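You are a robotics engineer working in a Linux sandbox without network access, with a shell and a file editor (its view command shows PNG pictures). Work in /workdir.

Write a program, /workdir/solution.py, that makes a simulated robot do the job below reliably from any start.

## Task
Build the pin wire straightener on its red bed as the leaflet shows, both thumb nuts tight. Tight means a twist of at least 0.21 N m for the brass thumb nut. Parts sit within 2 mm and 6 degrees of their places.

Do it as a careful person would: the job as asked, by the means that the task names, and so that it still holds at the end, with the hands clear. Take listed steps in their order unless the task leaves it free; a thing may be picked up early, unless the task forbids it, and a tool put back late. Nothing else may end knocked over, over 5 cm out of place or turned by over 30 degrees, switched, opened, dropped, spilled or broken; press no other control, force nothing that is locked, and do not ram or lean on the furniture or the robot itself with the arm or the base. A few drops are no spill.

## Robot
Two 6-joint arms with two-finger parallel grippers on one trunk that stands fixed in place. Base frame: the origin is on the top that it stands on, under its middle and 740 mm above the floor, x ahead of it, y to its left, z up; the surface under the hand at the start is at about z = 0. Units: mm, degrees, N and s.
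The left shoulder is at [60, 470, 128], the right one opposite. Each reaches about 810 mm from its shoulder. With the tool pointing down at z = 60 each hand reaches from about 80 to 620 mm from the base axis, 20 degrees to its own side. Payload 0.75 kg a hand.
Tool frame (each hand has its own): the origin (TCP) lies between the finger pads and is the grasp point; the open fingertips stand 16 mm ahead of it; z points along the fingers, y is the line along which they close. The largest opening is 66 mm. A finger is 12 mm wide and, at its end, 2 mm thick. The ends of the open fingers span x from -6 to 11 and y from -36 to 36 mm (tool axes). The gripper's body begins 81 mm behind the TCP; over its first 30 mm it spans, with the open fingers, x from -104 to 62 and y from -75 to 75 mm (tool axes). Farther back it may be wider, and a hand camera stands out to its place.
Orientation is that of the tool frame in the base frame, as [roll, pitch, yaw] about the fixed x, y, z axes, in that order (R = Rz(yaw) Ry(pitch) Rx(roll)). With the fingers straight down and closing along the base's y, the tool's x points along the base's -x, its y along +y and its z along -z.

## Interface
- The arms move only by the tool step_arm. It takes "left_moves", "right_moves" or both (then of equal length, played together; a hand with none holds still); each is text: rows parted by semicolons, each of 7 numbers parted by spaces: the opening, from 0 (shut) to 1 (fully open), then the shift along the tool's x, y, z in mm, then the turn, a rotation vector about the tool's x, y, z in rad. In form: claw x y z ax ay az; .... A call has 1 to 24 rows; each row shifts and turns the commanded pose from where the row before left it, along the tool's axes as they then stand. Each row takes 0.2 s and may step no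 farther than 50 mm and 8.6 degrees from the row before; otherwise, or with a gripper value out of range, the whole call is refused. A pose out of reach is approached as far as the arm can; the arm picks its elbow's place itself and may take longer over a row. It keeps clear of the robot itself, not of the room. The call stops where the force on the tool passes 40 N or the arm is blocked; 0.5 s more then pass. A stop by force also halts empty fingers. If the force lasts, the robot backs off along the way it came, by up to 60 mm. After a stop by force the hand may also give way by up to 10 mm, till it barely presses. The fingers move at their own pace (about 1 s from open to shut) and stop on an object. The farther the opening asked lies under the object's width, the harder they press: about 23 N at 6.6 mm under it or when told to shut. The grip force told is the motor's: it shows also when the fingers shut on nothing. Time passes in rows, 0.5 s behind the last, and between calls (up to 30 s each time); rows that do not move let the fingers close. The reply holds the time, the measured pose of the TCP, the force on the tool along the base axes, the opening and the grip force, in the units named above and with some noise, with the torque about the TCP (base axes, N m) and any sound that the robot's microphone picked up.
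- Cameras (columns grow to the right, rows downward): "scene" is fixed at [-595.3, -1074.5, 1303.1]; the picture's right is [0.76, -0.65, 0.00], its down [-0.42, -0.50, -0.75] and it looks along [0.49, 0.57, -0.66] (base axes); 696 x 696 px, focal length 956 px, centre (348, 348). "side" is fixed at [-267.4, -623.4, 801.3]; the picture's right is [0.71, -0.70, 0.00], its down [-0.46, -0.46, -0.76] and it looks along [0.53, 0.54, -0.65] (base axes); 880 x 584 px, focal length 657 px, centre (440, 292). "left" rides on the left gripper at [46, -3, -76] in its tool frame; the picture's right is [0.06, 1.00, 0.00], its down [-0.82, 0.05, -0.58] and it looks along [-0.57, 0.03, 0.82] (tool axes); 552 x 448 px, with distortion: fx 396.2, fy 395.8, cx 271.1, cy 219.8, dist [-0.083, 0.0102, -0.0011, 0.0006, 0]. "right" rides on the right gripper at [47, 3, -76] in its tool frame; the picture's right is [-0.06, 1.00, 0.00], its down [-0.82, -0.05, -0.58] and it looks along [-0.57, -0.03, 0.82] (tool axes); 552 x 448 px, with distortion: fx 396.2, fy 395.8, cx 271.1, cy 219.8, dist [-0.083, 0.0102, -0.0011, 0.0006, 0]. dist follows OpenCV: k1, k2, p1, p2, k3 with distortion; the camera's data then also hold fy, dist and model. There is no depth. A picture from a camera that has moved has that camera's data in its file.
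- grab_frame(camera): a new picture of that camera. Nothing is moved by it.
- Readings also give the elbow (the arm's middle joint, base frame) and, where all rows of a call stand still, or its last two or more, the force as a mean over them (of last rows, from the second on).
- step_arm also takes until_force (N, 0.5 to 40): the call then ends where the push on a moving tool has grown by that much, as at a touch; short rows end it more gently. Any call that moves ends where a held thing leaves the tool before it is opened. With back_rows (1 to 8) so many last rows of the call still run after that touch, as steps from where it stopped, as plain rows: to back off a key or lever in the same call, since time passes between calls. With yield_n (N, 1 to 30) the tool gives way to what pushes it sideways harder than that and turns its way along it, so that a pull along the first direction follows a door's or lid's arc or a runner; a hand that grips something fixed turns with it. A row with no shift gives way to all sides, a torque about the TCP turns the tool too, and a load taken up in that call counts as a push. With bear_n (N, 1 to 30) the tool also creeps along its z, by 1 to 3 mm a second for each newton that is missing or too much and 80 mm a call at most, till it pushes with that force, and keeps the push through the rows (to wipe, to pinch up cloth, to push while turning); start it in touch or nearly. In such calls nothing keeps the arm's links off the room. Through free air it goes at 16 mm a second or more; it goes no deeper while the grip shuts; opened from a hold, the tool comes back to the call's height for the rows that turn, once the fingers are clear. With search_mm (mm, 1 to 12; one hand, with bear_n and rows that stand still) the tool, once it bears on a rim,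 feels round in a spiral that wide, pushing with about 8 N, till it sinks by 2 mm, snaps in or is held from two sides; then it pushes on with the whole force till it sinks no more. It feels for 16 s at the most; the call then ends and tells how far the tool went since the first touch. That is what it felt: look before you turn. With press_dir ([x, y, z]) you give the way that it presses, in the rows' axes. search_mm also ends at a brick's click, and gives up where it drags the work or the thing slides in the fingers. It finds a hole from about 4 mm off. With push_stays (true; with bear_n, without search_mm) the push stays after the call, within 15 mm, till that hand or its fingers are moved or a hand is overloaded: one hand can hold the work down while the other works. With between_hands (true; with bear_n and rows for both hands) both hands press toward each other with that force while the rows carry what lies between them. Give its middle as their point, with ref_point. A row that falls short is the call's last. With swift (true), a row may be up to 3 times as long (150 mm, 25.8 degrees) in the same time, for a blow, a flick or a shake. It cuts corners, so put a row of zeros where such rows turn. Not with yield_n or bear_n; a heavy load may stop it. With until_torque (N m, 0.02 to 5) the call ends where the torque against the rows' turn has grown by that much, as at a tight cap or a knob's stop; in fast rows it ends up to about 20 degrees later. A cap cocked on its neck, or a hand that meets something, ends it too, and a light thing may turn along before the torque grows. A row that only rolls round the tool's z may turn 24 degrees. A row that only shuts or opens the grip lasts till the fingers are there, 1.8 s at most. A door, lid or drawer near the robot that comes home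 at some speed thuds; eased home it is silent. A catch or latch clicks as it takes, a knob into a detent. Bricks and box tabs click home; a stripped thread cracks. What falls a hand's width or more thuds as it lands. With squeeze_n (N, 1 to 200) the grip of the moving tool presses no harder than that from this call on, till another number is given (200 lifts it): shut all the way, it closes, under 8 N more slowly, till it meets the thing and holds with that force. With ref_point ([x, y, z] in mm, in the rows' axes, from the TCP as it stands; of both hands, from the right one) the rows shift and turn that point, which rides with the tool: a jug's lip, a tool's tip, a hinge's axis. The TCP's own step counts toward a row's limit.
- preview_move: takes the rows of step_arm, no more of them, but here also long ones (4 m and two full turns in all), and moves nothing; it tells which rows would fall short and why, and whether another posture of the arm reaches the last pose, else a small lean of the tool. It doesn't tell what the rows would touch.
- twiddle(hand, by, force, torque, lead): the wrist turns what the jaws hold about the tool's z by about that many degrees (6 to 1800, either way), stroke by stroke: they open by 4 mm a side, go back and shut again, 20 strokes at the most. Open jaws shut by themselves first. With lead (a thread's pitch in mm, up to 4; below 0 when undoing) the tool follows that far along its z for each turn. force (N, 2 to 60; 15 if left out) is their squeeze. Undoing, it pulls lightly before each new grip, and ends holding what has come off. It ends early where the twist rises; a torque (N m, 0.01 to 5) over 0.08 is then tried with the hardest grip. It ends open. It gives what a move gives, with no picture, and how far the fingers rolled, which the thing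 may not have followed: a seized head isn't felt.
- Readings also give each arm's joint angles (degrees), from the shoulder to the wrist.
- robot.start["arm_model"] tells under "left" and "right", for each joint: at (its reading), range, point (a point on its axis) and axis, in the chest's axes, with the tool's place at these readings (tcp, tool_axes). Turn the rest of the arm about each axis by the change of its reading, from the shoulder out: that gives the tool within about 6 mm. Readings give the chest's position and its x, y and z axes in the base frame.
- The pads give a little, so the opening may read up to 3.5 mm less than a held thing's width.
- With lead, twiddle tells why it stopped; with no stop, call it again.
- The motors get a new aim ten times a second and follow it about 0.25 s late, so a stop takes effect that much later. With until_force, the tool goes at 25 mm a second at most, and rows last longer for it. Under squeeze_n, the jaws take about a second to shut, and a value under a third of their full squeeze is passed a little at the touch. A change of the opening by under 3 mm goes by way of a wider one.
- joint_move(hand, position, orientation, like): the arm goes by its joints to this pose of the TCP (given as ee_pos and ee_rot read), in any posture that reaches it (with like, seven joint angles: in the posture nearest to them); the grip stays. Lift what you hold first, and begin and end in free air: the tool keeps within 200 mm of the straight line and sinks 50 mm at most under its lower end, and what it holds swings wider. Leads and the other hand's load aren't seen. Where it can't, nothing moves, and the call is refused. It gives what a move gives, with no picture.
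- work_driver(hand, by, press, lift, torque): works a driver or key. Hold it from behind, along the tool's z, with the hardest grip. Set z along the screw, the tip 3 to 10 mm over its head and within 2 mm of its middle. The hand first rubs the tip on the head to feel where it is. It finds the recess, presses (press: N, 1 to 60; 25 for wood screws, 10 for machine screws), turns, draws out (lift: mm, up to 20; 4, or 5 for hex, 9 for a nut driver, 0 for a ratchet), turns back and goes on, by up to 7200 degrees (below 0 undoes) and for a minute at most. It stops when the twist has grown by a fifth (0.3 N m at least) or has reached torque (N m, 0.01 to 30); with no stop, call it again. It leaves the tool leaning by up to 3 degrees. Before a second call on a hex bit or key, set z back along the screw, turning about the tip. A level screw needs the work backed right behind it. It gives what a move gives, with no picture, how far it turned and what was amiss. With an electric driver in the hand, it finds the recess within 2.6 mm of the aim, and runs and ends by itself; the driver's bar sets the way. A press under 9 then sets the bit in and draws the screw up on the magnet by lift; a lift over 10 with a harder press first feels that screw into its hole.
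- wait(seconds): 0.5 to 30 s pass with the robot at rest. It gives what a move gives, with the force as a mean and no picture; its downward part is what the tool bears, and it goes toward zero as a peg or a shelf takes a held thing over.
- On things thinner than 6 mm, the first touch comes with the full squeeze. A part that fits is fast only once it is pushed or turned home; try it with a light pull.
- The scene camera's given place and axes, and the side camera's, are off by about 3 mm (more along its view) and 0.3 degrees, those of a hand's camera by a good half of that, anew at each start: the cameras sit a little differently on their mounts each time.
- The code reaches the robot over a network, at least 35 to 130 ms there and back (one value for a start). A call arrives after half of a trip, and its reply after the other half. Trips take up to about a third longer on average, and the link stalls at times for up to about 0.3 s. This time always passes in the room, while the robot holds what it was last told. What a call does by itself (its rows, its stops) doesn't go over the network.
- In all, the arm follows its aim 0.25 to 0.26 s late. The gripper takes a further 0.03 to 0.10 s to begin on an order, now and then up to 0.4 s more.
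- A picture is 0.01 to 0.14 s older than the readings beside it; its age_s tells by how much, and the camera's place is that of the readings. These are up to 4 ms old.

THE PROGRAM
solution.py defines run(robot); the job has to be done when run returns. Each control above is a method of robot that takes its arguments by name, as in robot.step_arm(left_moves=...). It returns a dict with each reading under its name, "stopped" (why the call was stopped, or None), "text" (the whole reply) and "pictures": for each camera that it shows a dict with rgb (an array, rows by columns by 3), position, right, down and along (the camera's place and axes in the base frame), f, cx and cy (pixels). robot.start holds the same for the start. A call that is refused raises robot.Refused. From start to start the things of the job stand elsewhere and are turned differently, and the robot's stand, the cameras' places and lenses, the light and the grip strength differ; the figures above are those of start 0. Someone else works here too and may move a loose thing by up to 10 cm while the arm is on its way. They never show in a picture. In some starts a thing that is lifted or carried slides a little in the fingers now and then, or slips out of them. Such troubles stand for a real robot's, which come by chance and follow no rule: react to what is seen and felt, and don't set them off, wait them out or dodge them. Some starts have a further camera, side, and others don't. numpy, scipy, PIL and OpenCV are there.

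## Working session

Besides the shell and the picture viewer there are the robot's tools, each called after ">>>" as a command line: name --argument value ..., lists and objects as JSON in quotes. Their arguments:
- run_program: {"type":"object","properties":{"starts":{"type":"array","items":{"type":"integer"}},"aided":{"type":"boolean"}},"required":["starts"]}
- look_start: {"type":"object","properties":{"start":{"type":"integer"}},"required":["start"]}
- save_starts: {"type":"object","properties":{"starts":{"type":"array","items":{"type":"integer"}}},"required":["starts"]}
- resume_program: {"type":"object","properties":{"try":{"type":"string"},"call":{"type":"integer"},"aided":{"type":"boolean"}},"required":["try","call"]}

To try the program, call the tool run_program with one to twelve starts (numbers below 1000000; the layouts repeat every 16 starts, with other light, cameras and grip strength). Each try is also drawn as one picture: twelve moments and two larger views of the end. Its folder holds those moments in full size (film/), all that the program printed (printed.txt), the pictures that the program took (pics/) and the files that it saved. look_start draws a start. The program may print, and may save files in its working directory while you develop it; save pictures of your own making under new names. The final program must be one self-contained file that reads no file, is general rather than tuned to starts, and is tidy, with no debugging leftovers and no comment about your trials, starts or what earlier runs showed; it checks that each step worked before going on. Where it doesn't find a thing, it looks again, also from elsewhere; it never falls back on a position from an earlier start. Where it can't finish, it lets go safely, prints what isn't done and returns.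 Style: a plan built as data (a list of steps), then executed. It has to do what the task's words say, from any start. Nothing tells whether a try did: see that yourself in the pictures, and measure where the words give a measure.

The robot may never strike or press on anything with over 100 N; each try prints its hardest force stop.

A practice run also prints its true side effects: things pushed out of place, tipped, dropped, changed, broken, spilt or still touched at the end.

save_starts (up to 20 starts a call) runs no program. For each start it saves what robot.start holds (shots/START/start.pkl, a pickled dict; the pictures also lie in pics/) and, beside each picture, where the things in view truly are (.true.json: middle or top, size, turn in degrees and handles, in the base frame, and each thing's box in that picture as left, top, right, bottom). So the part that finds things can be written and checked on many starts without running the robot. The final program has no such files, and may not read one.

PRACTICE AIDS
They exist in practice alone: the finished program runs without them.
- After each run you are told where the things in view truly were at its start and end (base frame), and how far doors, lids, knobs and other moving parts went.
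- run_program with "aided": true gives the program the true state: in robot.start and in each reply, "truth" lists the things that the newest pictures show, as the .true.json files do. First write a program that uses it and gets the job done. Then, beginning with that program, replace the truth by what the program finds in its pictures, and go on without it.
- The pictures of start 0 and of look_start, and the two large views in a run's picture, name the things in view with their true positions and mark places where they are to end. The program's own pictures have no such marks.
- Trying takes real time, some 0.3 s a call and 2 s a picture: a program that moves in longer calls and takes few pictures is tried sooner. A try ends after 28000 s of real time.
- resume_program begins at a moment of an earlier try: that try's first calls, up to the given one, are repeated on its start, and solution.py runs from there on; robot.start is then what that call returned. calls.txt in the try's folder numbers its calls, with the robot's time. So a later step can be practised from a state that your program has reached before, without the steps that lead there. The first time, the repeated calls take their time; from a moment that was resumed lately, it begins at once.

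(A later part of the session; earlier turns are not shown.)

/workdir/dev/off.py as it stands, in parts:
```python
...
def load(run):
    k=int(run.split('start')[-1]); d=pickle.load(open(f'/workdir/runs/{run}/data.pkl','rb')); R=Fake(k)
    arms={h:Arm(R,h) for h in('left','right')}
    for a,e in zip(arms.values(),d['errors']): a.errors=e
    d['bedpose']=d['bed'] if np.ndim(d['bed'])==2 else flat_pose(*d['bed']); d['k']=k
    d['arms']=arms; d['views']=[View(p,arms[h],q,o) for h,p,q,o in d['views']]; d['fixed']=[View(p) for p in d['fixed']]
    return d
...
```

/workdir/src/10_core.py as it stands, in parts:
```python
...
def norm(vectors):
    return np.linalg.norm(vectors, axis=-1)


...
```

>>> run_program --starts '[130,133,135,137,139,140,141,143,144,145,147,148]' --aided false

```text
start 130: the program ran to its end; ended at 1241 s after 1058 calls; force stops 0; side effects: none; picture: runs/023_start130/film.png
truly, at the start (base frame, mm): roller axle middle [380.0, 424.0, 34.0], turned -90.0 degrees; brass spacer middle [256.0, 493.0, 5.0], turned -143.0 degrees; grooved roller middle [262.0, 201.0, 9.0], turned -12.0 degrees; roller axle middle [380.0, 382.0, 34.0], turned -90.0 degrees; brass spacer middle [458.0, 102.0, 5.0], turned 75.0 degrees; grooved roller middle [279.0, -152.0, 9.0], turned 108.0 degrees; roller axle middle [380.0, 340.0, 34.0], turned -90.0 degrees; brass spacer middle [251.0, -41.0, 5.0], turned -76.0 degrees; grooved roller middle [241.0, -311.0, 9.0], turned 168.0 degrees; roller axle middle [380.0, 298.0, 34.0], turned -90.0 degrees; brass spacer middle [459.0, 47.0, 5.0], turned -143.0 degrees; grooved roller middle [181.0, -13.0, 9.0], turned 26.0 degrees; roller axle middle [380.0, 256.0, 34.0], turned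 -90.0 degrees; brass spacer middle [108.0, 204.0, 5.0], turned -74.0 degrees; grooved roller middle [305.0, -219.0, 9.0], turned -86.0 degrees; black bridge plate middle [400.0, -230.0, 21.0], turned -90.0 degrees
truly, at the end (base frame, mm): roller axle middle [348.0, 117.0, 32.0], turned -124.0 degrees; brass spacer middle [347.0, 116.0, 25.0], turned 164.0 degrees; grooved roller middle [347.0, 60.0, 38.0], turned 33.0 degrees; roller axle middle [313.0, 88.0, 32.0], turned -125.0 degrees; brass spacer middle [348.0, 60.0, 25.0], turned 68.0 degrees; grooved roller middle [313.0, 88.0, 38.0], turned 167.0 degrees; roller axle middle [348.0, 60.0, 32.0], turned -127.0 degrees; brass spacer middle [347.0, 4.0, 25.0], turned -83.0 degrees; grooved roller middle [347.0, 117.0, 38.0], turned -4.0 degrees; roller axle middle [312.0, 32.0, 32.0], turned -126.0 degrees; brass spacer middle [312.0, 32.0, 25.0], turned -150.0 degrees; grooved roller middle [312.0, 33.0, 38.0], turned 116.0 degrees; roller axle middle [348.0, 4.0, 32.0], turned -126.0 degrees; brass spacer middle [313.0, 88.0, 25.0], turned -43.0 degrees; grooved roller middle [347.0, 4.0, 38.0], turned 153.0 degrees; black bridge plate middle [330.0, 60.0, 51.0], turned -90.0 degrees

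start 133: the program ran to its end; ended at 1299 s after 1115 calls; force stops 0; side effects: none; picture: runs/023_start133/film.png
truly, at the start (base frame, mm): roller axle middle [380.0, 474.0, 34.0], turned -90.0 degrees; brass spacer middle [416.0, 345.0, 5.0], turned -18.0 degrees; grooved roller middle [174.0, 153.0, 9.0], turned -57.0 degrees; roller axle middle [380.0, 432.0, 34.0], turned -90.0 degrees; brass spacer middle [398.0, 258.0, 5.0], turned 130.0 degrees; grooved roller middle [179.0, -105.0, 9.0], turned -38.0 degrees; roller axle middle [380.0, 390.0, 34.0], turned -90.0 degrees; grooved roller middle [171.0, -292.0, 9.0], turned 103.0 degrees; roller axle middle [380.0, 348.0, 34.0], turned -90.0 degrees; brass spacer middle [236.0, 323.0, 5.0], turned -61.0 degrees; grooved roller middle [186.0, -186.0, 9.0], turned 91.0 degrees; roller axle middle [380.0, 306.0, 34.0], turned -90.0 degrees; brass spacer middle [453.0, 82.0, 5.0], turned 49.0 degrees; grooved roller middle [295.0, -162.0, 9.0], turned -48.0 degrees; black bridge plate middle [400.0, -180.0, 21.0], turned -90.0 degrees; brass thumb nut middle [412.0, 178.0, 9.0], turned 64.0 degrees
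truly, at the end (base frame, mm): roller axle middle [347.0, 166.0, 32.0], turned -125.0 degrees; grooved roller middle [347.0, 109.0, 38.0], turned 13.0 degrees; roller axle middle [312.0, 138.0, 32.0], turned -131.0 degrees; brass spacer middle [313.0, 82.0, 25.0], turned 11.0 degrees; grooved roller middle [312.0, 82.0, 38.0], turned 45.0 degrees; roller axle middle [347.0, 110.0, 32.0], turned -124.0 degrees; grooved roller middle [347.0, 167.0, 38.0], turned -73.0 degrees; roller axle middle [312.0, 82.0, 32.0], turned -128.0 degrees; brass spacer middle [347.0, 109.0, 25.0], turned -107.0 degrees; grooved roller middle [347.0, 53.0, 38.0], turned -78.0 degrees; roller axle middle [347.0, 54.0, 32.0], turned -124.0 degrees; brass spacer middle [347.0, 54.0, 25.0], turned 30.0 degrees; grooved roller middle [312.0, 138.0, 38.0], turned 9.0 degrees; black bridge plate middle [330.0, 110.0, 51.0], turned -90.0 degrees; brass thumb nut middle [330.0, 12.0, 62.0], turned -25.0 degrees; brass thumb nut middle [330.0, 208.0, 62.0], turned -80.0 degrees

start 135: the program ran to its end; ended at 1271 s after 1099 calls; force stops 0; side effects: none; picture: runs/023_start135/film.png
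truly, at the start (base frame, mm): roller axle middle [330.0, 324.0, 34.0], turned -90.0 degrees; brass spacer middle [398.0, 63.0, 5.0], turned -50.0 degrees; grooved roller middle [412.0, -36.0, 9.0], turned -88.0 degrees; roller axle middle [330.0, 282.0, 34.0], turned -90.0 degrees; brass spacer middle [107.0, 208.0, 5.0], turned -130.0 degrees; grooved roller middle [33.0, -98.0, 9.0], turned 163.0 degrees; roller axle middle [330.0, 240.0, 34.0], turned -90.0 degrees; brass spacer middle [171.0, -104.0, 5.0], turned 59.0 degrees; grooved roller middle [235.0, -273.0, 9.0], turned 117.0 degrees; roller axle middle [330.0, 198.0, 34.0], turned -90.0 degrees; brass spacer middle [272.0, 385.0, 5.0], turned -5.0 degrees; grooved roller middle [389.0, -108.0, 9.0], turned -36.0 degrees; roller axle middle [330.0, 156.0, 34.0], turned -90.0 degrees; brass spacer middle [187.0, -156.0, 5.0], turned -29.0 degrees; grooved roller middle [193.0, -402.0, 9.0], turned -137.0 degrees; black bridge plate middle [350.0, -330.0, 21.0], turned -90.0 degrees
truly, at the end (base frame, mm): roller axle middle [297.0, 16.0, 32.0], turned -123.0 degrees; brass spacer middle [298.0, -40.0, 25.0], turned -50.0 degrees; grooved roller middle [262.0, -68.0, 38.0], turned -118.0 degrees; roller axle middle [263.0, -12.0, 32.0], turned -137.0 degrees; brass spacer middle [263.0, -12.0, 25.0], turned -167.0 degrees; grooved roller middle [263.0, -12.0, 38.0], turned 86.0 degrees; roller axle middle [297.0, -40.0, 32.0], turned -135.0 degrees; brass spacer middle [262.0, -68.0, 25.0], turned 38.0 degrees; grooved roller middle [298.0, -96.0, 38.0], turned 177.0 degrees; roller axle middle [262.0, -68.0, 32.0], turned -137.0 degrees; brass spacer middle [298.0, 16.0, 25.0], turned 62.0 degrees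; grooved roller middle [297.0, -40.0, 38.0], turned -81.0 degrees; roller axle middle [298.0, -96.0, 32.0], turned -146.0 degrees; brass spacer middle [298.0, -96.0, 25.0], turned -135.0 degrees; grooved roller middle [298.0, 17.0, 38.0], turned 58.0 degrees; black bridge plate middle [280.0, -39.0, 51.0], turned -90.0 degrees

start 137: the program ran to its end; ended at 1184 s after 1067 calls; force stops 0; side effects: none; picture: runs/023_start137/film.png
truly, at the start (base frame, mm): roller axle middle [380.0, 374.0, 34.0], turned -90.0 degrees; brass spacer middle [412.0, -33.0, 5.0], turned -149.0 degrees; grooved roller middle [206.0, -248.0, 9.0], turned 68.0 degrees; roller axle middle [380.0, 332.0, 34.0], turned -90.0 degrees; brass spacer middle [199.0, 289.0, 5.0], turned -108.0 degrees; grooved roller middle [239.0, -433.0, 9.0], turned 133.0 degrees; roller axle middle [380.0, 290.0, 34.0], turned -90.0 degrees; brass spacer middle [415.0, 66.0, 5.0], turned -134.0 degrees; grooved roller middle [196.0, -162.0, 9.0], turned -74.0 degrees; roller axle middle [380.0, 248.0, 34.0], turned -90.0 degrees; brass spacer middle [247.0, 310.0, 5.0], turned -43.0 degrees; grooved roller middle [288.0, -151.0, 9.0], turned -151.0 degrees; roller axle middle [380.0, 206.0, 34.0], turned -90.0 degrees; brass spacer middle [162.0, 43.0, 5.0], turned -118.0 degrees; grooved roller middle [264.0, 21.0, 9.0], turned -54.0 degrees; black bridge plate middle [400.0, -280.0, 21.0], turned -90.0 degrees
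truly, at the end (base frame, mm): roller axle middle [348.0, 66.0, 32.0], turned -125.0 degrees; brass spacer middle [348.0, -46.0, 25.0], turned -110.0 degrees; grooved roller middle [347.0, -46.0, 38.0], turned 114.0 degrees; roller axle middle [313.0, 38.0, 32.0], turned -124.0 degrees; brass spacer middle [313.0, 38.0, 25.0], turned -116.0 degrees; grooved roller middle [348.0, 66.0, 38.0], turned -92.0 degrees; roller axle middle [348.0, 10.0, 32.0], turned -127.0 degrees; brass spacer middle [313.0, -18.0, 25.0], turned -156.0 degrees; grooved roller middle [313.0, 38.0, 38.0], turned -31.0 degrees; roller axle middle [313.0, -18.0, 32.0], turned -123.0 degrees; brass spacer middle [348.0, 66.0, 25.0], turned -58.0 degrees; grooved roller middle [313.0, -18.0, 38.0], turned 164.0 degrees; roller axle middle [348.0, -46.0, 32.0], turned -133.0 degrees; brass spacer middle [348.0, 10.0, 25.0], turned -102.0 degrees; grooved roller middle [348.0, 11.0, 38.0], turned -126.0 degrees; black bridge plate middle [331.0, 11.0, 51.0], turned -90.0 degrees

start 139: the program ran to its end; ended at 1110 s after 1011 calls; force stops 0; side effects: none; picture: runs/023_start139/film.png
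truly, at the start (base frame, mm): roller axle middle [330.0, 324.0, 34.0], turned -90.0 degrees; brass spacer middle [150.0, -16.0, 5.0], turned -18.0 degrees; grooved roller middle [407.0, -150.0, 9.0], turned -87.0 degrees; roller axle middle [330.0, 282.0, 34.0], turned -90.0 degrees; brass spacer middle [351.0, 70.0, 5.0], turned -53.0 degrees; grooved roller middle [465.0, -300.0, 9.0], turned -132.0 degrees; roller axle middle [330.0, 240.0, 34.0], turned -90.0 degrees; brass spacer middle [248.0, 232.0, 5.0], turned 55.0 degrees; grooved roller middle [231.0, -328.0, 9.0], turned 58.0 degrees; roller axle middle [330.0, 198.0, 34.0], turned -90.0 degrees; brass spacer middle [199.0, 154.0, 5.0], turned -120.0 degrees; grooved roller middle [155.0, 67.0, 9.0], turned 63.0 degrees; roller axle middle [330.0, 156.0, 34.0], turned -90.0 degrees; brass spacer middle [290.0, 110.0, 5.0], turned -48.0 degrees; grooved roller middle [136.0, -187.0, 9.0], turned 34.0 degrees; black bridge plate middle [350.0, -330.0, 21.0], turned -90.0 degrees
truly, at the end (base frame, mm): roller axle middle [297.0, 16.0, 32.0], turned -121.0 degrees; brass spacer middle [298.0, -96.0, 25.0], turned -40.0 degrees; grooved roller middle [298.0, -40.0, 38.0], turned -138.0 degrees; roller axle middle [263.0, -12.0, 32.0], turned -133.0 degrees; brass spacer middle [263.0, -68.0, 25.0], turned 61.0 degrees; grooved roller middle [297.0, 16.0, 38.0], turned -101.0 degrees; roller axle middle [298.0, -40.0, 32.0], turned -133.0 degrees; brass spacer middle [297.0, 16.0, 25.0], turned 48.0 degrees; grooved roller middle [297.0, -96.0, 38.0], turned 120.0 degrees; roller axle middle [263.0, -68.0, 32.0], turned -76.0 degrees; brass spacer middle [263.0, -12.0, 25.0], turned -111.0 degrees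; grooved roller middle [263.0, -68.0, 38.0], turned -2.0 degrees; roller axle middle [297.0, -96.0, 32.0], turned -150.0 degrees; brass spacer middle [298.0, -40.0, 25.0], turned -16.0 degrees; grooved roller middle [263.0, -12.0, 38.0], turned -40.0 degrees; black bridge plate middle [280.0, -41.0, 51.0], turned -90.0 degrees

start 140: the program ran to its end; ended at 1147 s after 1026 calls; force stops 0; side effects: none; picture: runs/023_start140/film.png
truly, at the start (base frame, mm): roller axle middle [380.0, 324.0, 34.0], turned -90.0 degrees; brass spacer middle [262.0, -32.0, 5.0], turned 92.0 degrees; grooved roller middle [197.0, -222.0, 9.0], turned 115.0 degrees; roller axle middle [380.0, 282.0, 34.0], turned -90.0 degrees; brass spacer middle [313.0, 229.0, 5.0], turned 98.0 degrees; grooved roller middle [281.0, -473.0, 9.0], turned 29.0 degrees; roller axle middle [380.0, 240.0, 34.0], turned -90.0 degrees; brass spacer middle [401.0, -46.0, 5.0], turned 164.0 degrees; grooved roller middle [493.0, -411.0, 9.0], turned 42.0 degrees; roller axle middle [380.0, 198.0, 34.0], turned -90.0 degrees; brass spacer middle [425.0, 104.0, 5.0], turned 119.0 degrees; grooved roller middle [31.0, -326.0, 9.0], turned 56.0 degrees; roller axle middle [380.0, 156.0, 34.0], turned -90.0 degrees; brass spacer middle [450.0, -70.0, 5.0], turned 64.0 degrees; grooved roller middle [166.0, -360.0, 9.0], turned -127.0 degrees; black bridge plate middle [400.0, -330.0, 21.0], turned -90.0 degrees
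truly, at the end (base frame, mm): roller axle middle [348.0, 16.0, 32.0], turned -123.0 degrees; grooved roller middle [348.0, -40.0, 38.0], turned 55.0 degrees; roller axle middle [313.0, -12.0, 32.0], turned -123.0 degrees; brass spacer middle [348.0, 16.0, 25.0], turned 83.0 degrees; grooved roller middle [348.0, 16.0, 38.0], turned 157.0 degrees; roller axle middle [348.0, -40.0, 32.0], turned -136.0 degrees; brass spacer middle [348.0, -96.0, 25.0], turned -136.0 degrees; grooved roller middle [348.0, -96.0, 38.0], turned 140.0 degrees; roller axle middle [312.0, -68.0, 32.0], turned -149.0 degrees; brass spacer middle [313.0, -12.0, 25.0], turned 105.0 degrees; grooved roller middle [313.0, -12.0, 38.0], turned -103.0 degrees; roller axle middle [348.0, -96.0, 32.0], turned -167.0 degrees; brass spacer middle [348.0, -40.0, 25.0], turned 72.0 degrees; grooved roller middle [312.0, -68.0, 38.0], turned 16.0 degrees; black bridge plate middle [331.0, -40.0, 51.0], turned -90.0 degrees; brass thumb nut middle [330.0, 58.0, 62.0], turned 175.0 degrees

start 141: the program ran to its end; ended at 1183 s after 1052 calls; force stops 0; side effects: none; picture: runs/023_start141/film.png
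truly, at the start (base frame, mm): roller axle middle [380.0, 574.0, 34.0], turned -90.0 degrees; brass spacer middle [553.0, 441.0, 5.0], turned -59.0 degrees; grooved roller middle [208.0, -190.0, 9.0], turned 19.0 degrees; roller axle middle [380.0, 532.0, 34.0], turned -90.0 degrees; brass spacer middle [280.0, 434.0, 5.0], turned 30.0 degrees; grooved roller middle [326.0, -39.0, 9.0], turned 105.0 degrees; roller axle middle [380.0, 490.0, 34.0], turned -90.0 degrees; brass spacer middle [267.0, 312.0, 5.0], turned -112.0 degrees; grooved roller middle [297.0, -134.0, 9.0], turned -37.0 degrees; roller axle middle [380.0, 448.0, 34.0], turned -90.0 degrees; brass spacer middle [252.0, 494.0, 5.0], turned -41.0 degrees; grooved roller middle [250.0, 109.0, 9.0], turned -22.0 degrees; roller axle middle [380.0, 406.0, 34.0], turned -90.0 degrees; brass spacer middle [445.0, 387.0, 5.0], turned 32.0 degrees; grooved roller middle [45.0, 158.0, 9.0], turned 158.0 degrees; black bridge plate middle [400.0, -80.0, 21.0], turned -90.0 degrees
truly, at the end (base frame, mm): roller axle middle [348.0, 266.0, 32.0], turned -148.0 degrees; grooved roller middle [348.0, 266.0, 38.0], turned -110.0 degrees; roller axle middle [313.0, 238.0, 32.0], turned -146.0 degrees; brass spacer middle [348.0, 210.0, 25.0], turned -6.0 degrees; grooved roller middle [313.0, 182.0, 38.0], turned 180.0 degrees; roller axle middle [347.0, 210.0, 32.0], turned -143.0 degrees; brass spacer middle [347.0, 154.0, 25.0], turned -178.0 degrees; grooved roller middle [347.0, 154.0, 38.0], turned -142.0 degrees; roller axle middle [313.0, 182.0, 32.0], turned -146.0 degrees; brass spacer middle [313.0, 238.0, 25.0], turned -92.0 degrees; grooved roller middle [347.0, 210.0, 38.0], turned 1.0 degrees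; roller axle middle [347.0, 154.0, 32.0], turned -125.0 degrees; brass spacer middle [313.0, 182.0, 25.0], turned -59.0 degrees; grooved roller middle [313.0, 238.0, 38.0], turned -123.0 degrees; black bridge plate middle [329.0, 211.0, 51.0], turned -90.0 degrees; brass thumb nut middle [330.0, 112.0, 62.0], turned 31.0 degrees

start 143: the program ran to its end; ended at 1212 s after 1105 calls; force stops 0; side effects: none; picture: runs/023_start143/film.png
truly, at the start (base frame, mm): roller axle middle [380.0, 374.0, 34.0], turned -90.0 degrees; brass spacer middle [225.0, 58.0, 5.0], turned -146.0 degrees; grooved roller middle [121.0, 1.0, 9.0], turned 15.0 degrees; roller axle middle [380.0, 332.0, 34.0], turned -90.0 degrees; brass spacer middle [238.0, 430.0, 5.0], turned -53.0 degrees; grooved roller middle [257.0, -293.0, 9.0], turned 80.0 degrees; roller axle middle [380.0, 290.0, 34.0], turned -90.0 degrees; brass spacer middle [392.0, 157.0, 5.0], turned 172.0 degrees; grooved roller middle [443.0, -37.0, 9.0], turned 32.0 degrees; roller axle middle [380.0, 248.0, 34.0], turned -90.0 degrees; brass spacer middle [423.0, 206.0, 5.0], turned -65.0 degrees; grooved roller middle [224.0, -12.0, 9.0], turned -50.0 degrees; roller axle middle [380.0, 206.0, 34.0], turned -90.0 degrees; brass spacer middle [274.0, 250.0, 5.0], turned -173.0 degrees; grooved roller middle [534.0, -251.0, 9.0], turned 117.0 degrees; black bridge plate middle [400.0, -280.0, 21.0], turned -90.0 degrees
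truly, at the end (base frame, mm): roller axle middle [348.0, 67.0, 32.0], turned -123.0 degrees; brass spacer middle [348.0, -46.0, 25.0], turned -154.0 degrees; grooved roller middle [313.0, 39.0, 38.0], turned 60.0 degrees; roller axle middle [313.0, 38.0, 32.0], turned -125.0 degrees; brass spacer middle [348.0, 67.0, 25.0], turned -91.0 degrees; grooved roller middle [348.0, -46.0, 38.0], turned 148.0 degrees; roller axle middle [348.0, 11.0, 32.0], turned -124.0 degrees; brass spacer middle [313.0, -18.0, 25.0], turned 59.0 degrees; grooved roller middle [348.0, 11.0, 38.0], turned 62.0 degrees; roller axle middle [313.0, -18.0, 32.0], turned -127.0 degrees; brass spacer middle [348.0, 10.0, 25.0], turned 46.0 degrees; grooved roller middle [313.0, -18.0, 38.0], turned -102.0 degrees; roller axle middle [348.0, -46.0, 32.0], turned -125.0 degrees; brass spacer middle [313.0, 38.0, 25.0], turned 178.0 degrees; grooved roller middle [348.0, 67.0, 38.0], turned -175.0 degrees; black bridge plate middle [331.0, 11.0, 51.0], turned -90.0 degrees

start 144: the program ran to its end; ended at 1125 s after 974 calls; force stops 0; side effects: none; picture: runs/023_start144/film.png
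truly, at the start (base frame, mm): roller axle middle [330.0, 374.0, 34.0], turned -90.0 degrees; brass spacer middle [195.0, 316.0, 5.0], turned -106.0 degrees; grooved roller middle [185.0, -158.0, 9.0], turned -65.0 degrees; roller axle middle [330.0, 332.0, 34.0], turned -90.0 degrees; brass spacer middle [183.0, 76.0, 5.0], turned -138.0 degrees; grooved roller middle [421.0, -298.0, 9.0], turned 11.0 degrees; roller axle middle [330.0, 290.0, 34.0], turned -90.0 degrees; brass spacer middle [80.0, 233.0, 5.0], turned -74.0 degrees; grooved roller middle [98.0, -321.0, 9.0], turned 170.0 degrees; roller axle middle [330.0, 248.0, 34.0], turned -90.0 degrees; brass spacer middle [271.0, 338.0, 5.0], turned 104.0 degrees; grooved roller middle [218.0, -348.0, 9.0], turned -75.0 degrees; roller axle middle [330.0, 206.0, 34.0], turned -90.0 degrees; brass spacer middle [345.0, 60.0, 5.0], turned -140.0 degrees; grooved roller middle [110.0, -16.0, 9.0], turned 1.0 degrees; black bridge plate middle [350.0, -280.0, 21.0], turned -90.0 degrees
truly, at the end (base frame, mm): roller axle middle [298.0, 66.0, 32.0], turned -123.0 degrees; brass spacer middle [262.0, 38.0, 25.0], turned -104.0 degrees; grooved roller middle [262.0, -18.0, 38.0], turned -124.0 degrees; roller axle middle [262.0, 38.0, 32.0], turned -124.0 degrees; brass spacer middle [262.0, -18.0, 25.0], turned -122.0 degrees; grooved roller middle [262.0, 38.0, 38.0], turned -56.0 degrees; roller axle middle [297.0, 10.0, 32.0], turned -120.0 degrees; brass spacer middle [297.0, 10.0, 25.0], turned -44.0 degrees; grooved roller middle [298.0, 66.0, 38.0], turned -31.0 degrees; roller axle middle [262.0, -18.0, 32.0], turned -115.0 degrees; brass spacer middle [297.0, 66.0, 25.0], turned 74.0 degrees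; grooved roller middle [298.0, -46.0, 38.0], turned -6.0 degrees; roller axle middle [298.0, -46.0, 32.0], turned -88.0 degrees; brass spacer middle [298.0, -46.0, 25.0], turned -12.0 degrees; grooved roller middle [297.0, 10.0, 38.0], turned 53.0 degrees; black bridge plate middle [280.0, 11.0, 51.0], turned -90.0 degrees

start 145: the program ran to its end; ended at 1144 s after 1011 calls; force stops 0; side effects: none; picture: runs/023_start145/film.png
truly, at the start (base frame, mm): roller axle middle [330.0, 324.0, 34.0], turned -90.0 degrees; brass spacer middle [271.0, 144.0, 5.0], turned -109.0 degrees; grooved roller middle [101.0, -238.0, 9.0], turned 156.0 degrees; roller axle middle [330.0, 282.0, 34.0], turned -90.0 degrees; brass spacer middle [422.0, 221.0, 5.0], turned -99.0 degrees; grooved roller middle [378.0, -128.0, 9.0], turned -108.0 degrees; roller axle middle [330.0, 240.0, 34.0], turned -90.0 degrees; brass spacer middle [521.0, 268.0, 5.0], turned 171.0 degrees; grooved roller middle [156.0, -25.0, 9.0], turned -124.0 degrees; roller axle middle [330.0, 198.0, 34.0], turned -90.0 degrees; brass spacer middle [192.0, 63.0, 5.0], turned 156.0 degrees; grooved roller middle [207.0, -452.0, 9.0], turned 40.0 degrees; roller axle middle [330.0, 156.0, 34.0], turned -90.0 degrees; brass spacer middle [217.0, 170.0, 5.0], turned -12.0 degrees; grooved roller middle [163.0, -156.0, 9.0], turned 146.0 degrees; black bridge plate middle [350.0, -330.0, 21.0], turned -90.0 degrees
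truly, at the end (base frame, mm): roller axle middle [298.0, 16.0, 32.0], turned -124.0 degrees; brass spacer middle [263.0, -68.0, 25.0], turned -154.0 degrees; grooved roller middle [298.0, -96.0, 38.0], turned 179.0 degrees; roller axle middle [263.0, -12.0, 32.0], turned -134.0 degrees; brass spacer middle [263.0, -12.0, 25.0], turned -121.0 degrees; grooved roller middle [298.0, -40.0, 38.0], turned -175.0 degrees; roller axle middle [298.0, -40.0, 32.0], turned -142.0 degrees; brass spacer middle [297.0, 16.0, 25.0], turned 134.0 degrees; grooved roller middle [263.0, -68.0, 38.0], turned 168.0 degrees; roller axle middle [263.0, -68.0, 32.0], turned -145.0 degrees; brass spacer middle [297.0, -96.0, 25.0], turned 140.0 degrees; grooved roller middle [297.0, 16.0, 38.0], turned -110.0 degrees; roller axle middle [298.0, -96.0, 32.0], turned -148.0 degrees; brass spacer middle [298.0, -40.0, 25.0], turned 41.0 degrees; grooved roller middle [263.0, -12.0, 38.0], turned 71.0 degrees; black bridge plate middle [281.0, -39.0, 51.0], turned -90.0 degrees

start 147: the program ran to its end; ended at 1288 s after 1142 calls; force stops 0; side effects: none; picture: runs/023_start147/film.png
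truly, at the start (base frame, mm): roller axle middle [380.0, 324.0, 34.0], turned -90.0 degrees; brass spacer middle [410.0, -46.0, 5.0], turned 67.0 degrees; grooved roller middle [247.0, -90.0, 9.0], turned 65.0 degrees; roller axle middle [380.0, 282.0, 34.0], turned -90.0 degrees; brass spacer middle [323.0, 200.0, 5.0], turned -126.0 degrees; grooved roller middle [129.0, -172.0, 9.0], turned -170.0 degrees; roller axle middle [380.0, 240.0, 34.0], turned -90.0 degrees; brass spacer middle [238.0, 303.0, 5.0], turned 29.0 degrees; grooved roller middle [421.0, -102.0, 9.0], turned 57.0 degrees; roller axle middle [380.0, 198.0, 34.0], turned -90.0 degrees; brass spacer middle [263.0, 53.0, 5.0], turned -25.0 degrees; grooved roller middle [541.0, -357.0, 9.0], turned -178.0 degrees; roller axle middle [380.0, 156.0, 34.0], turned -90.0 degrees; brass spacer middle [103.0, 225.0, 5.0], turned -165.0 degrees; grooved roller middle [62.0, -295.0, 9.0], turned -96.0 degrees; black bridge plate middle [400.0, -330.0, 21.0], turned -90.0 degrees
truly, at the end (base frame, mm): roller axle middle [348.0, 16.0, 32.0], turned -120.0 degrees; brass spacer middle [347.0, -96.0, 25.0], turned 98.0 degrees; grooved roller middle [313.0, -68.0, 38.0], turned 42.0 degrees; roller axle middle [313.0, -12.0, 32.0], turned -126.0 degrees; brass spacer middle [348.0, -40.0, 25.0], turned -163.0 degrees; grooved roller middle [313.0, -12.0, 38.0], turned 107.0 degrees; roller axle middle [348.0, -40.0, 32.0], turned -132.0 degrees; brass spacer middle [348.0, 16.0, 25.0], turned 14.0 degrees; grooved roller middle [348.0, -39.0, 38.0], turned 16.0 degrees; roller axle middle [313.0, -68.0, 32.0], turned -148.0 degrees; brass spacer middle [313.0, -68.0, 25.0], turned 36.0 degrees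; grooved roller middle [347.0, -96.0, 38.0], turned 105.0 degrees; roller axle middle [347.0, -96.0, 32.0], turned -147.0 degrees; brass spacer middle [313.0, -12.0, 25.0], turned -90.0 degrees; grooved roller middle [348.0, 16.0, 38.0], turned 106.0 degrees; black bridge plate middle [331.0, -39.0, 51.0], turned -90.0 degrees

start 148: the program ran to its end; ended at 1234 s after 1041 calls; force stops 0; side effects: none; picture: runs/023_start148/film.png
truly, at the start (base frame, mm): roller axle middle [380.0, 374.0, 34.0], turned -90.0 degrees; brass spacer middle [262.0, 135.0, 5.0], turned 112.0 degrees; grooved roller middle [336.0, -408.0, 9.0], turned -85.0 degrees; roller axle middle [380.0, 332.0, 34.0], turned -90.0 degrees; brass spacer middle [115.0, 186.0, 5.0], turned -49.0 degrees; grooved roller middle [241.0, -200.0, 9.0], turned -64.0 degrees; roller axle middle [380.0, 290.0, 34.0], turned -90.0 degrees; brass spacer middle [226.0, 221.0, 5.0], turned -137.0 degrees; grooved roller middle [112.0, -78.0, 9.0], turned -153.0 degrees; roller axle middle [380.0, 248.0, 34.0], turned -90.0 degrees; brass spacer middle [337.0, 230.0, 5.0], turned 16.0 degrees; grooved roller middle [249.0, 25.0, 9.0], turned 130.0 degrees; roller axle middle [380.0, 206.0, 34.0], turned -90.0 degrees; brass spacer middle [306.0, 291.0, 5.0], turned -134.0 degrees; grooved roller middle [314.0, -173.0, 9.0], turned 2.0 degrees; black bridge plate middle [400.0, -280.0, 21.0], turned -90.0 degrees
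truly, at the end (base frame, mm): roller axle middle [348.0, 66.0, 32.0], turned -127.0 degrees; brass spacer middle [348.0, -46.0, 25.0], turned 81.0 degrees; grooved roller middle [348.0, 66.0, 38.0], turned 5.0 degrees; roller axle middle [313.0, 38.0, 32.0], turned -124.0 degrees; brass spacer middle [313.0, 38.0, 25.0], turned -35.0 degrees; grooved roller middle [348.0, -46.0, 38.0], turned -8.0 degrees; roller axle middle [348.0, 10.0, 32.0], turned -125.0 degrees; brass spacer middle [347.0, 66.0, 25.0], turned -107.0 degrees; grooved roller middle [313.0, 38.0, 38.0], turned -96.0 degrees; roller axle middle [313.0, -17.0, 32.0], turned -127.0 degrees; brass spacer middle [313.0, -18.0, 25.0], turned -45.0 degrees; grooved roller middle [348.0, 10.0, 38.0], turned 94.0 degrees; roller axle middle [348.0, -46.0, 32.0], turned -145.0 degrees; brass spacer middle [348.0, 10.0, 25.0], turned -132.0 degrees; grooved roller middle [313.0, -17.0, 38.0], turned -29.0 degrees; black bridge plate middle [331.0, 11.0, 51.0], turned -90.0 degrees
```

```bash
cd /workdir && for d in runs/023_*; do echo -n "$d $(wc -c < $d/printed.txt) $(ls $d/pics/*.png | wc -l); "; done; echo; ls runs/023_start130/film runs/023_start130/pics | head -24; tail -3 runs/023_start130/calls.txt; ls runs/023_start130/pics | tail -4; cat runs/023_start130/pics/$(ls runs/023_start130/pics | grep json | tail -1) | head -c 900
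```

```text
runs/023_start130 0 143; runs/023_start133 0 144; runs/023_start135 0 140; runs/023_start137 0 129; runs/023_start139 0 130; runs/023_start140 0 125; runs/023_start141 0 141; runs/023_start143 0 129; runs/023_start144 0 124; runs/023_start145 0 126; runs/023_start147 0 137; runs/023_start148 0 128; 
runs/023_start130/film:
00_0s.png
01_24s.png
02_62s.png
03_140s.png
04_211s.png
05_300s.png
06_412s.png
07_564s.png
08_738s.png
09_909s.png
10_1064s.png
11_1241s.png

runs/023_start130/pics:
000_left.json
000_left.png
000_right.json
000_right.png
000_scene.json
000_scene.png
000_side.json
000_side.png
001_scene.json
1056 1234.8 s grab_frame
1057 1236.8 s step_arm
1058 1240.6 s step_arm
988_right.json
988_right.png
994_left.json
994_left.png
{"position": [245.3, 401.6, 149.9], "right": [0.3019, 0.9531, 0.0224], "down": [0.7761, -0.2593, 0.5748], "along": [0.5537, -0.1561, -0.8179], "f": 396.2, "cx": 271.1, "cy": 219.8, "fy": 395.8, "dist": [-0.083, 0.0102, -0.0011, 0.0006, 0], "model": "radial", "age_s": 0.084}
```

View /workdir/runs/023_start147/film.png

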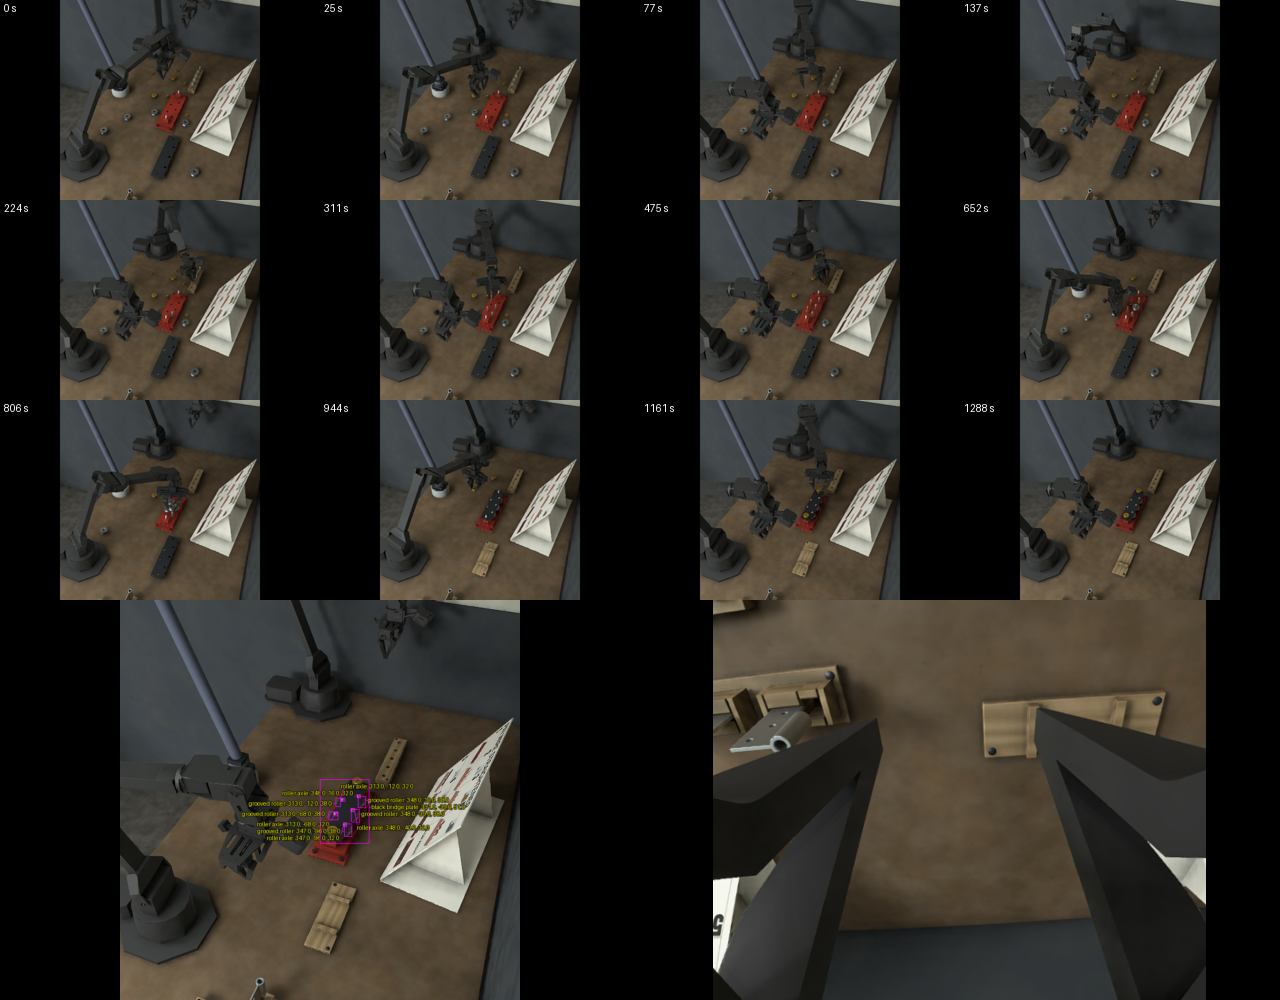

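```bash
cd /workdir && cat > dev/ends.py <<'EOF'
"""montage: end view of the bed + last close-up of each nut, for clean runs"""
import sys,glob,json,re,cv2,numpy as np
tiles=[]
for d in sorted(glob.glob(f'/workdir/runs/{sys.argv[1]}_*'),key=lambda d:int(d.split('start')[-1])):
    end=cv2.imread(sorted(glob.glob(d+'/film/*.png'))[-1]); f=end.astype(float)
    red=((f[...,2]>1.9*f[...,1])&(f[...,2]>1.9*f[...,0])&(f[...,2]>40)).astype(np.uint8)
    n,lab,st,ce=cv2.connectedComponentsWithStats(cv2.dilate(red,np.ones((25,25)))); k=1+st[1:,4].argmax(); x,y,w,h=st[k,:4]
    crop=cv2.resize(cv2.getRectSubPix(end,(150,150),(x+w/2,y+h/2-18)),(230,230),interpolation=cv2.INTER_CUBIC)
    crop=np.clip(crop*(110/crop.mean())*0.75,0,255).astype(np.uint8)
    pics=sorted(glob.glob(d+'/pics/*_left.json')+glob.glob(d+'/pics/*_right.json'),key=lambda p:int(p.split('/')[-1].split('_')[0]))
    info=[(p,json.load(open(p))) for p in pics]
    tip=lambda j:np.array(j['position'])+100*np.array(j['along'])
    low=[(p,j) for p,j in info[-40:] if j['position'][2]<156]
    last=low[-1]; first=[(p,j) for p,j in low if np.linalg.norm(tip(j)-tip(last[1]))>150][-1]
    row=[crop]+[cv2.resize(cv2.imread(p[:-4]+'png')[60:340,190:370+0],(148,230)) for p,_ in (first,last)]
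    t=np.hstack(row); cv2.putText(t,d.split('start')[-1],(4,16),0,.55,(0,255,255),1); tiles.append(t)
while len(tiles)%3: tiles.append(tiles[0]*0)
cv2.imwrite('/workdir/v/a.png',np.vstack([np.hstack(tiles[i:i+3]) for i in range(0,len(tiles),3)]))
EOF
python3 dev/ends.py 023; cut -d' ' -f4- runs/023_start147/calls.txt | sort | uniq -c
```

```text
    133 grab_frame
   1009 step_arm
```

View /workdir/v/a.png

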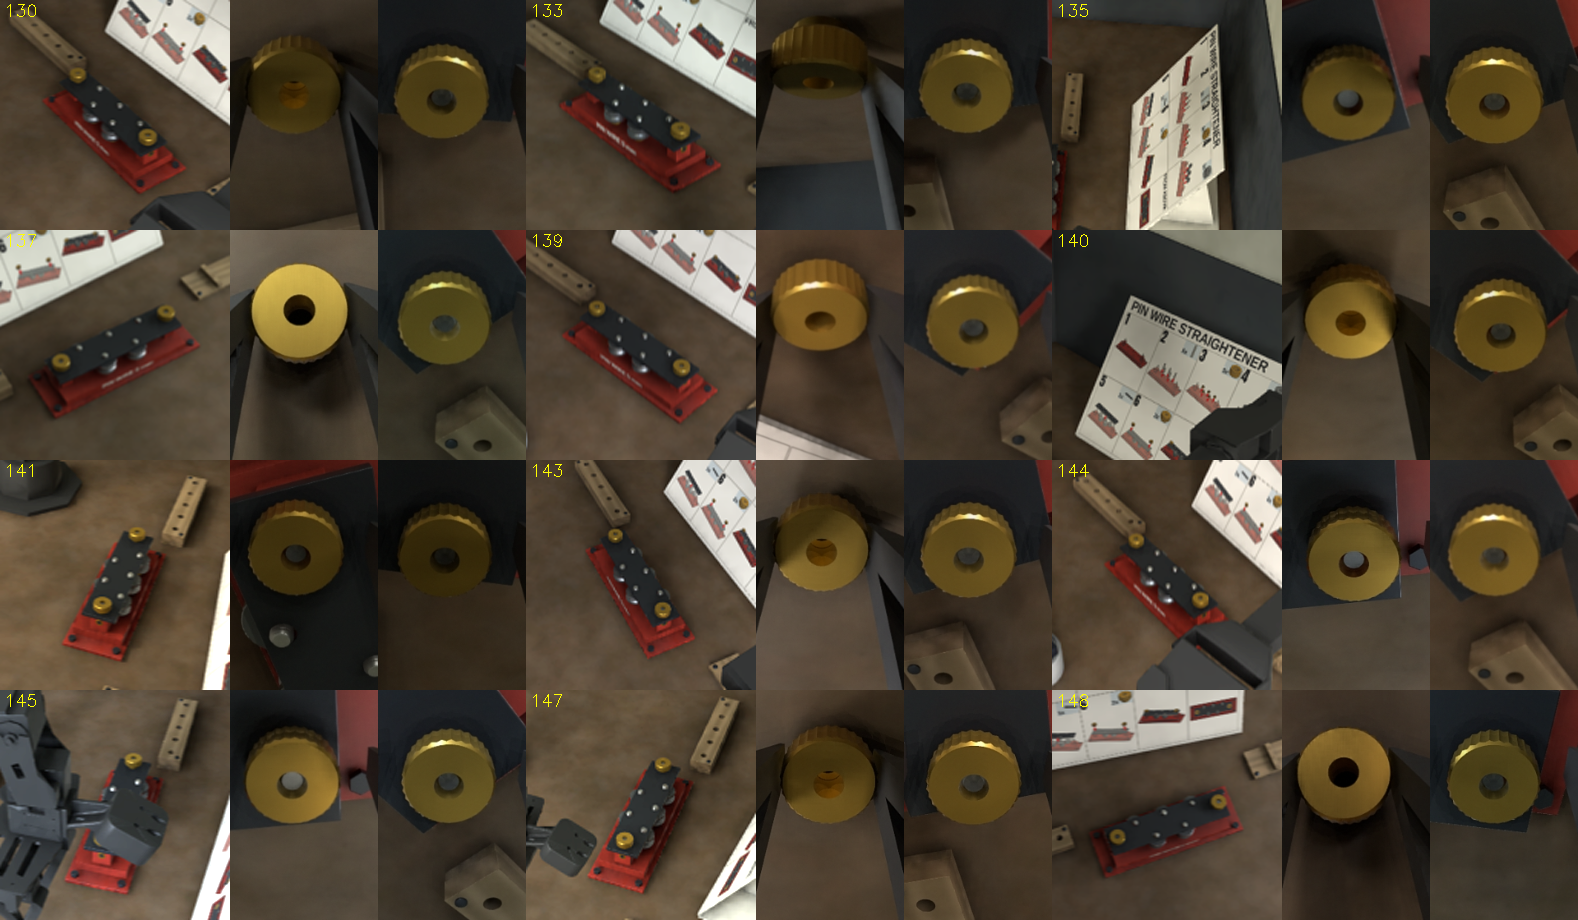

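```bash
cd /workdir && cat > dev/ends.py <<'EOF'
"""clean runs: montage of the end view + last close-up of each nut, and a letter per picture"""
import sys,glob,json,re,cv2,numpy as np
tiles=[]
for d in sorted(glob.glob(f'/workdir/runs/{sys.argv[1]}_*'),key=lambda d:int(d.split('start')[-1])):
    s=int(d.split('start')[-1]); t=json.load(open(glob.glob(f'/workdir/shots/{s%16}/pics/*scene*.true.json')[0])) if False else None
    L=s%16; bed=np.array([280 if L in(0,1,7,11) else 330,{13:210,5:110,2:60}.get(L,-40 if L in(1,3,6,7,8,10,11,12,14) else 10),40.])
    cam=json.load(open(d+'/pics/000_scene.json')); r=bed-cam['position']
    px=np.array([r@cam['right'],r@cam['down']])/(r@cam['along'])*cam['f']+[cam['cx'],cam['cy']]
    end=cv2.imread(sorted(glob.glob(d+'/film/*.png'))[-1]); px*=end.shape[1]/(2*cam['cx'])
    crop=cv2.resize(cv2.getRectSubPix(end,(170,170),tuple(px)),(200,200),interpolation=cv2.INTER_CUBIC)
    pics=sorted(glob.glob(d+'/pics/*_left.json')+glob.glob(d+'/pics/*_right.json'),key=lambda p:int(p.split('/')[-1].split('_')[0]))
    info=[(p,json.load(open(p))) for p in pics][2:]
    tip=lambda j:np.array(j['position'])+98*np.array(j['along'])
    near=lambda y:[p for p,j in info if np.linalg.norm(tip(j)[:2]-bed[:2]-[0,y])<45 and 135<j['position'][2]<160]
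    row=[crop]+[cv2.resize(cv2.imread(near(y)[-1][:-4]+'png')[80:320,190:370],(150,200)) for y in(-98,98)]
    t=np.hstack(row); cv2.putText(t,str(s),(4,16),0,.55,(0,255,255),1); tiles.append(t)
    # H high view, L look before a grip, g grip on the table, b at the bed
    def letter(j):
        p=tip(j); at=abs(p[0]-bed[0])<45 and abs(p[1]-bed[1])<125
        return 'H' if j['position'][2]>235 else 'b' if at and p[2]>22 else 'L' if p[2]>(75 if p[1]>bed[1]+180 and abs(p[0]-bed[0]-50)<25 else 40) else 'g'
    w=''.join(letter(j) for p,j in info); k=w.index('Lg')
    print(s,w[k:],[info[k+m.start()][0].split('/')[-1][:-5] for m in re.finditer('H+',w[k:])])
while len(tiles)%3: tiles.append(tiles[0]*0)
cv2.imwrite('/workdir/v/a.png',np.vstack([np.hstack(tiles[i:i+3]) for i in range(0,len(tiles),3)]))
EOF
python3 dev/ends.py 023
```

```text
130 LgbbLgbbLgbbLgbbLgbbLgbbLgbbLgbbLgbbLgbbLgbbLgbbLgbbLgbbLgbbLgLgbbbbLgbbbbbbbbbbbLgbbbbbbbbbbb []
133 LgbbLgbbLgbbLgbbLgbbLgbbLgbbLgHLgbbLgbbLgbbLgbbLgbbLgbbbLgbbLgHggbbLgLgbbbLgbbbbbbbbbbbLgbbbbbbbbbbb ['473_left', '791_right']
135 LgbbbbbLgbbbLgbbbLgbbLgbbLgbbLgbbLgbbLLgbbLLgbbLgbbLgbbLgbbLgbbLgbbLgbbbLgbbbbbbbbbbbLgbbbbbbbbbbb []
137 LgbbLgbbLgbbLgbbLgbbLgbbLgbbLgbbLgbbLgbbLgbbLgbbLgHLgbbLgbbLgbbLgbbbbLgbbbbbbbbbbbLgbbbbbbbbbbb ['663_left']
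139 LgbbLgbbLgbbLgbbLgbbLgbbLgbbLgbbLgbbLgbbLgbbLgbbLgbbLgbbLgbbLgbbbLgbbbbbbbbbbbLgbbbbbbbbbbb []
140 LgbbLgbbLgbbLgbbLgbbLgbbLgbbLgbbLLgbbLgbbLgbbLgbbLgbbLgbbLgbbLgbbbLgbbbbbbbbbbbLgbbbbbbbbbbb []
141 LgbbLgbbbLgbbLgbbLgbbLgbbLgbbLgbbLgbbLgbbLgbbLgbbLgbbLgbbLgHLgbbLgLgbbbbLgbbbbbbbbbbbbLgbbbbbbbbbbb ['751_left']
143 LgbbLgbbLgbbLgbbLgbbbLgbbLgbbLgbbLgbbLgbbLgbbLgbbLgbbLgbbLgbbLgbbbLgbbbbbbbbbbbLgbbbbbbbbbbbbbbb []
144 LgbbLgbbLgbbLgbbLgbbLgbbLgbbLgbbLgbbLgbbLgbbLgbbLgbbLgbbLgbbLgbbbLgbbbbbbbbbbbLgbbbbbbbbbbb []
145 LgbbbLgbbLgbbLgbbLgbbLgbbLgbbLgbbLgbbLgbbLgbbLgbbLgbbLgbbLgbbLgbbbLbbbbbbbbbbbbLgbbbbbbbbbbb []
147 LgbbLgbbLgbbLgbbLgbbLgbbLgbbLgbbLgbbLgbbLgbbLgbbLgbbLgHLgHLgbbLgbbLgbbbLgbbbbbbbbbbbbLgbbbbbbbbbbb ['734_right', '759_right']
148 LgbbLgbbLgbbLgbbLgbbLgbbLgbbLLHHLgbbLgbbLgbbLgbbLgbbLgbbLgbbLgbbLgbbbLgbbbbbbbbbbbLgbbbbbbbbbbb ['443_left']
```

View /workdir/v/a.png

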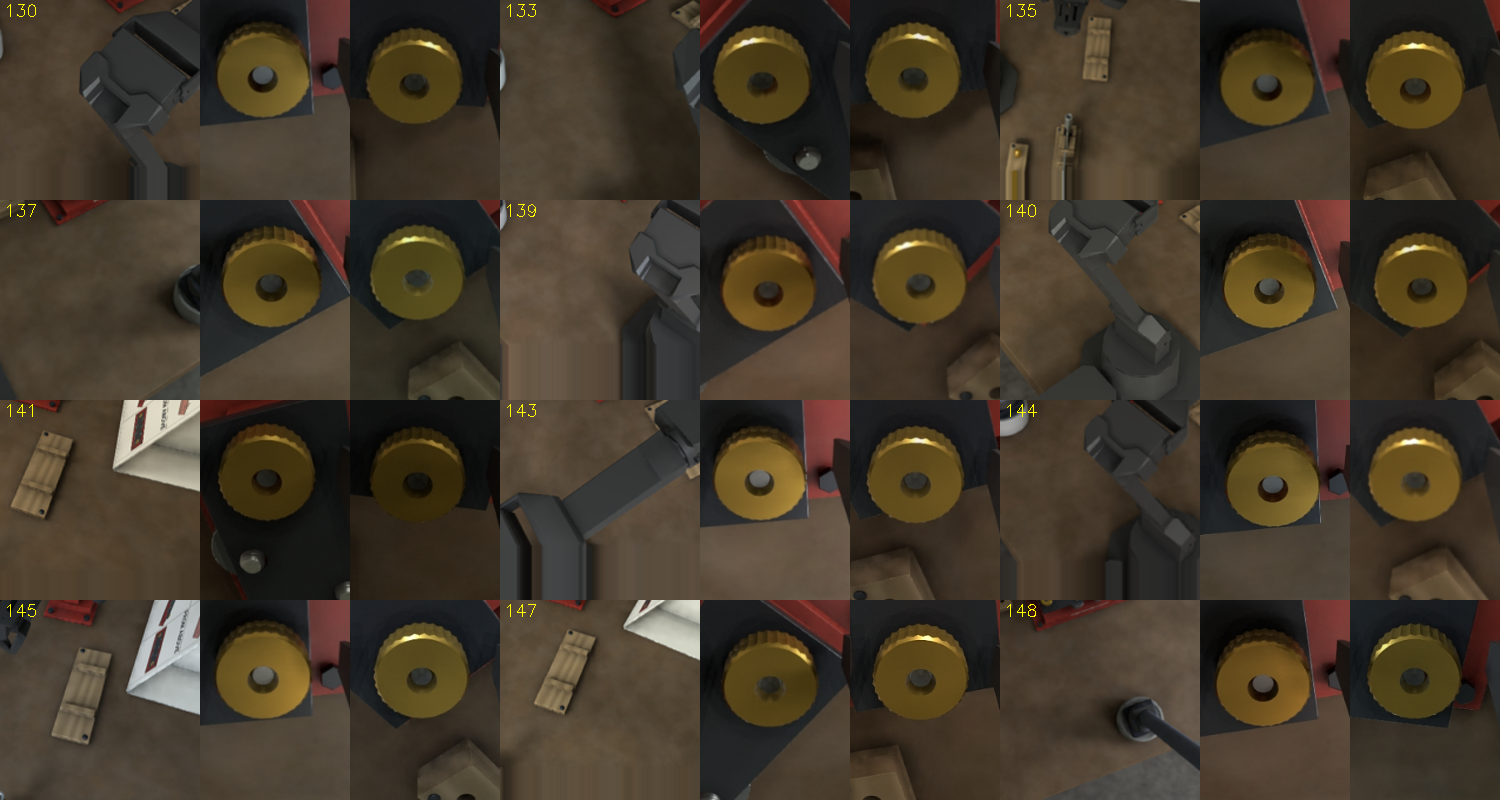

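```bash
cd /workdir && cat > dev/around.py <<'EOF'
"""around.py run start:call[:before:after] ... -> one row of pictures for each"""
import sys,glob,cv2,numpy as np
rows=[]
for a in sys.argv[2:]:
    s,c,*r=map(int,a.split(':')); b,f=r or (2,3)
    pics=sorted(glob.glob(f'/workdir/runs/{sys.argv[1]}_start{s}/pics/*.png'),key=lambda p:int(p.split('/')[-1].split('_')[0]))
    n=[int(p.split('/')[-1].split('_')[0]) for p in pics]; i=int(np.searchsorted(n,c)); row=[]
    for k in range(i-b,i+f):
        t=cv2.resize(cv2.imread(pics[k]),(276,224),interpolation=cv2.INTER_AREA); cv2.putText(t,f'{s}/{n[k]}',(4,16),0,.5,(0,255,255),1); row.append(t)
    rows.append(np.hstack(row))
w=max(r.shape[1] for r in rows)
cv2.imwrite('/workdir/v/a.png',np.vstack([np.pad(r,((0,0),(0,w-r.shape[1]),(0,0))) for r in rows]))
EOF
python3 dev/around.py 023 133:473 133:791 137:663 141:751 147:734 147:759; python3 - <<'EOF'
import glob,cv2,numpy as np,json
cv2.imwrite('/workdir/v/b.png',np.hstack([cv2.resize(cv2.imread(sorted(glob.glob(f'/workdir/runs/023_start{s}/film/*.png'))[-1]),(520,520)) for s in (135,140)]))
for s in (135,140,148):
    pics=sorted(glob.glob(f'/workdir/runs/023_start{s}/pics/*t.json'),key=lambda p:int(p.split('/')[-1].split('_')[0]))
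    print(s,[p.split('/')[-1].split('_')[0] for p in pics][44:84])
EOF
```

```text
135 ['257', '264', '276', '291', '294', '308', '317', '332', '348', '351', '364', '371', '394', '397', '410', '418', '435', '441', '452', '456', '477', '480', '493', '497', '524', '528', '538', '542', '562', '566', '570', '583', '587', '609', '612', '615', '625', '629', '653', '657']
140 ['306', '312', '334', '339', '350', '355', '374', '378', '389', '393', '422', '426', '442', '446', '470', '475', '478', '490', '494', '516', '519', '530', '534', '558', '563', '575', '579', '601', '604', '616', '622', '639', '642', '654', '660', '686', '689', '702', '706', '726']
148 ['300', '307', '329', '333', '345', '349', '373', '378', '389', '394', '422', '425', '438', '443', '446', '449', '461', '465', '492', '495', '505', '509', '538', '541', '553', '557', '586', '589', '602', '606', '633', '637', '651', '655', '677', '682', '694', '698', '721', '725']
```

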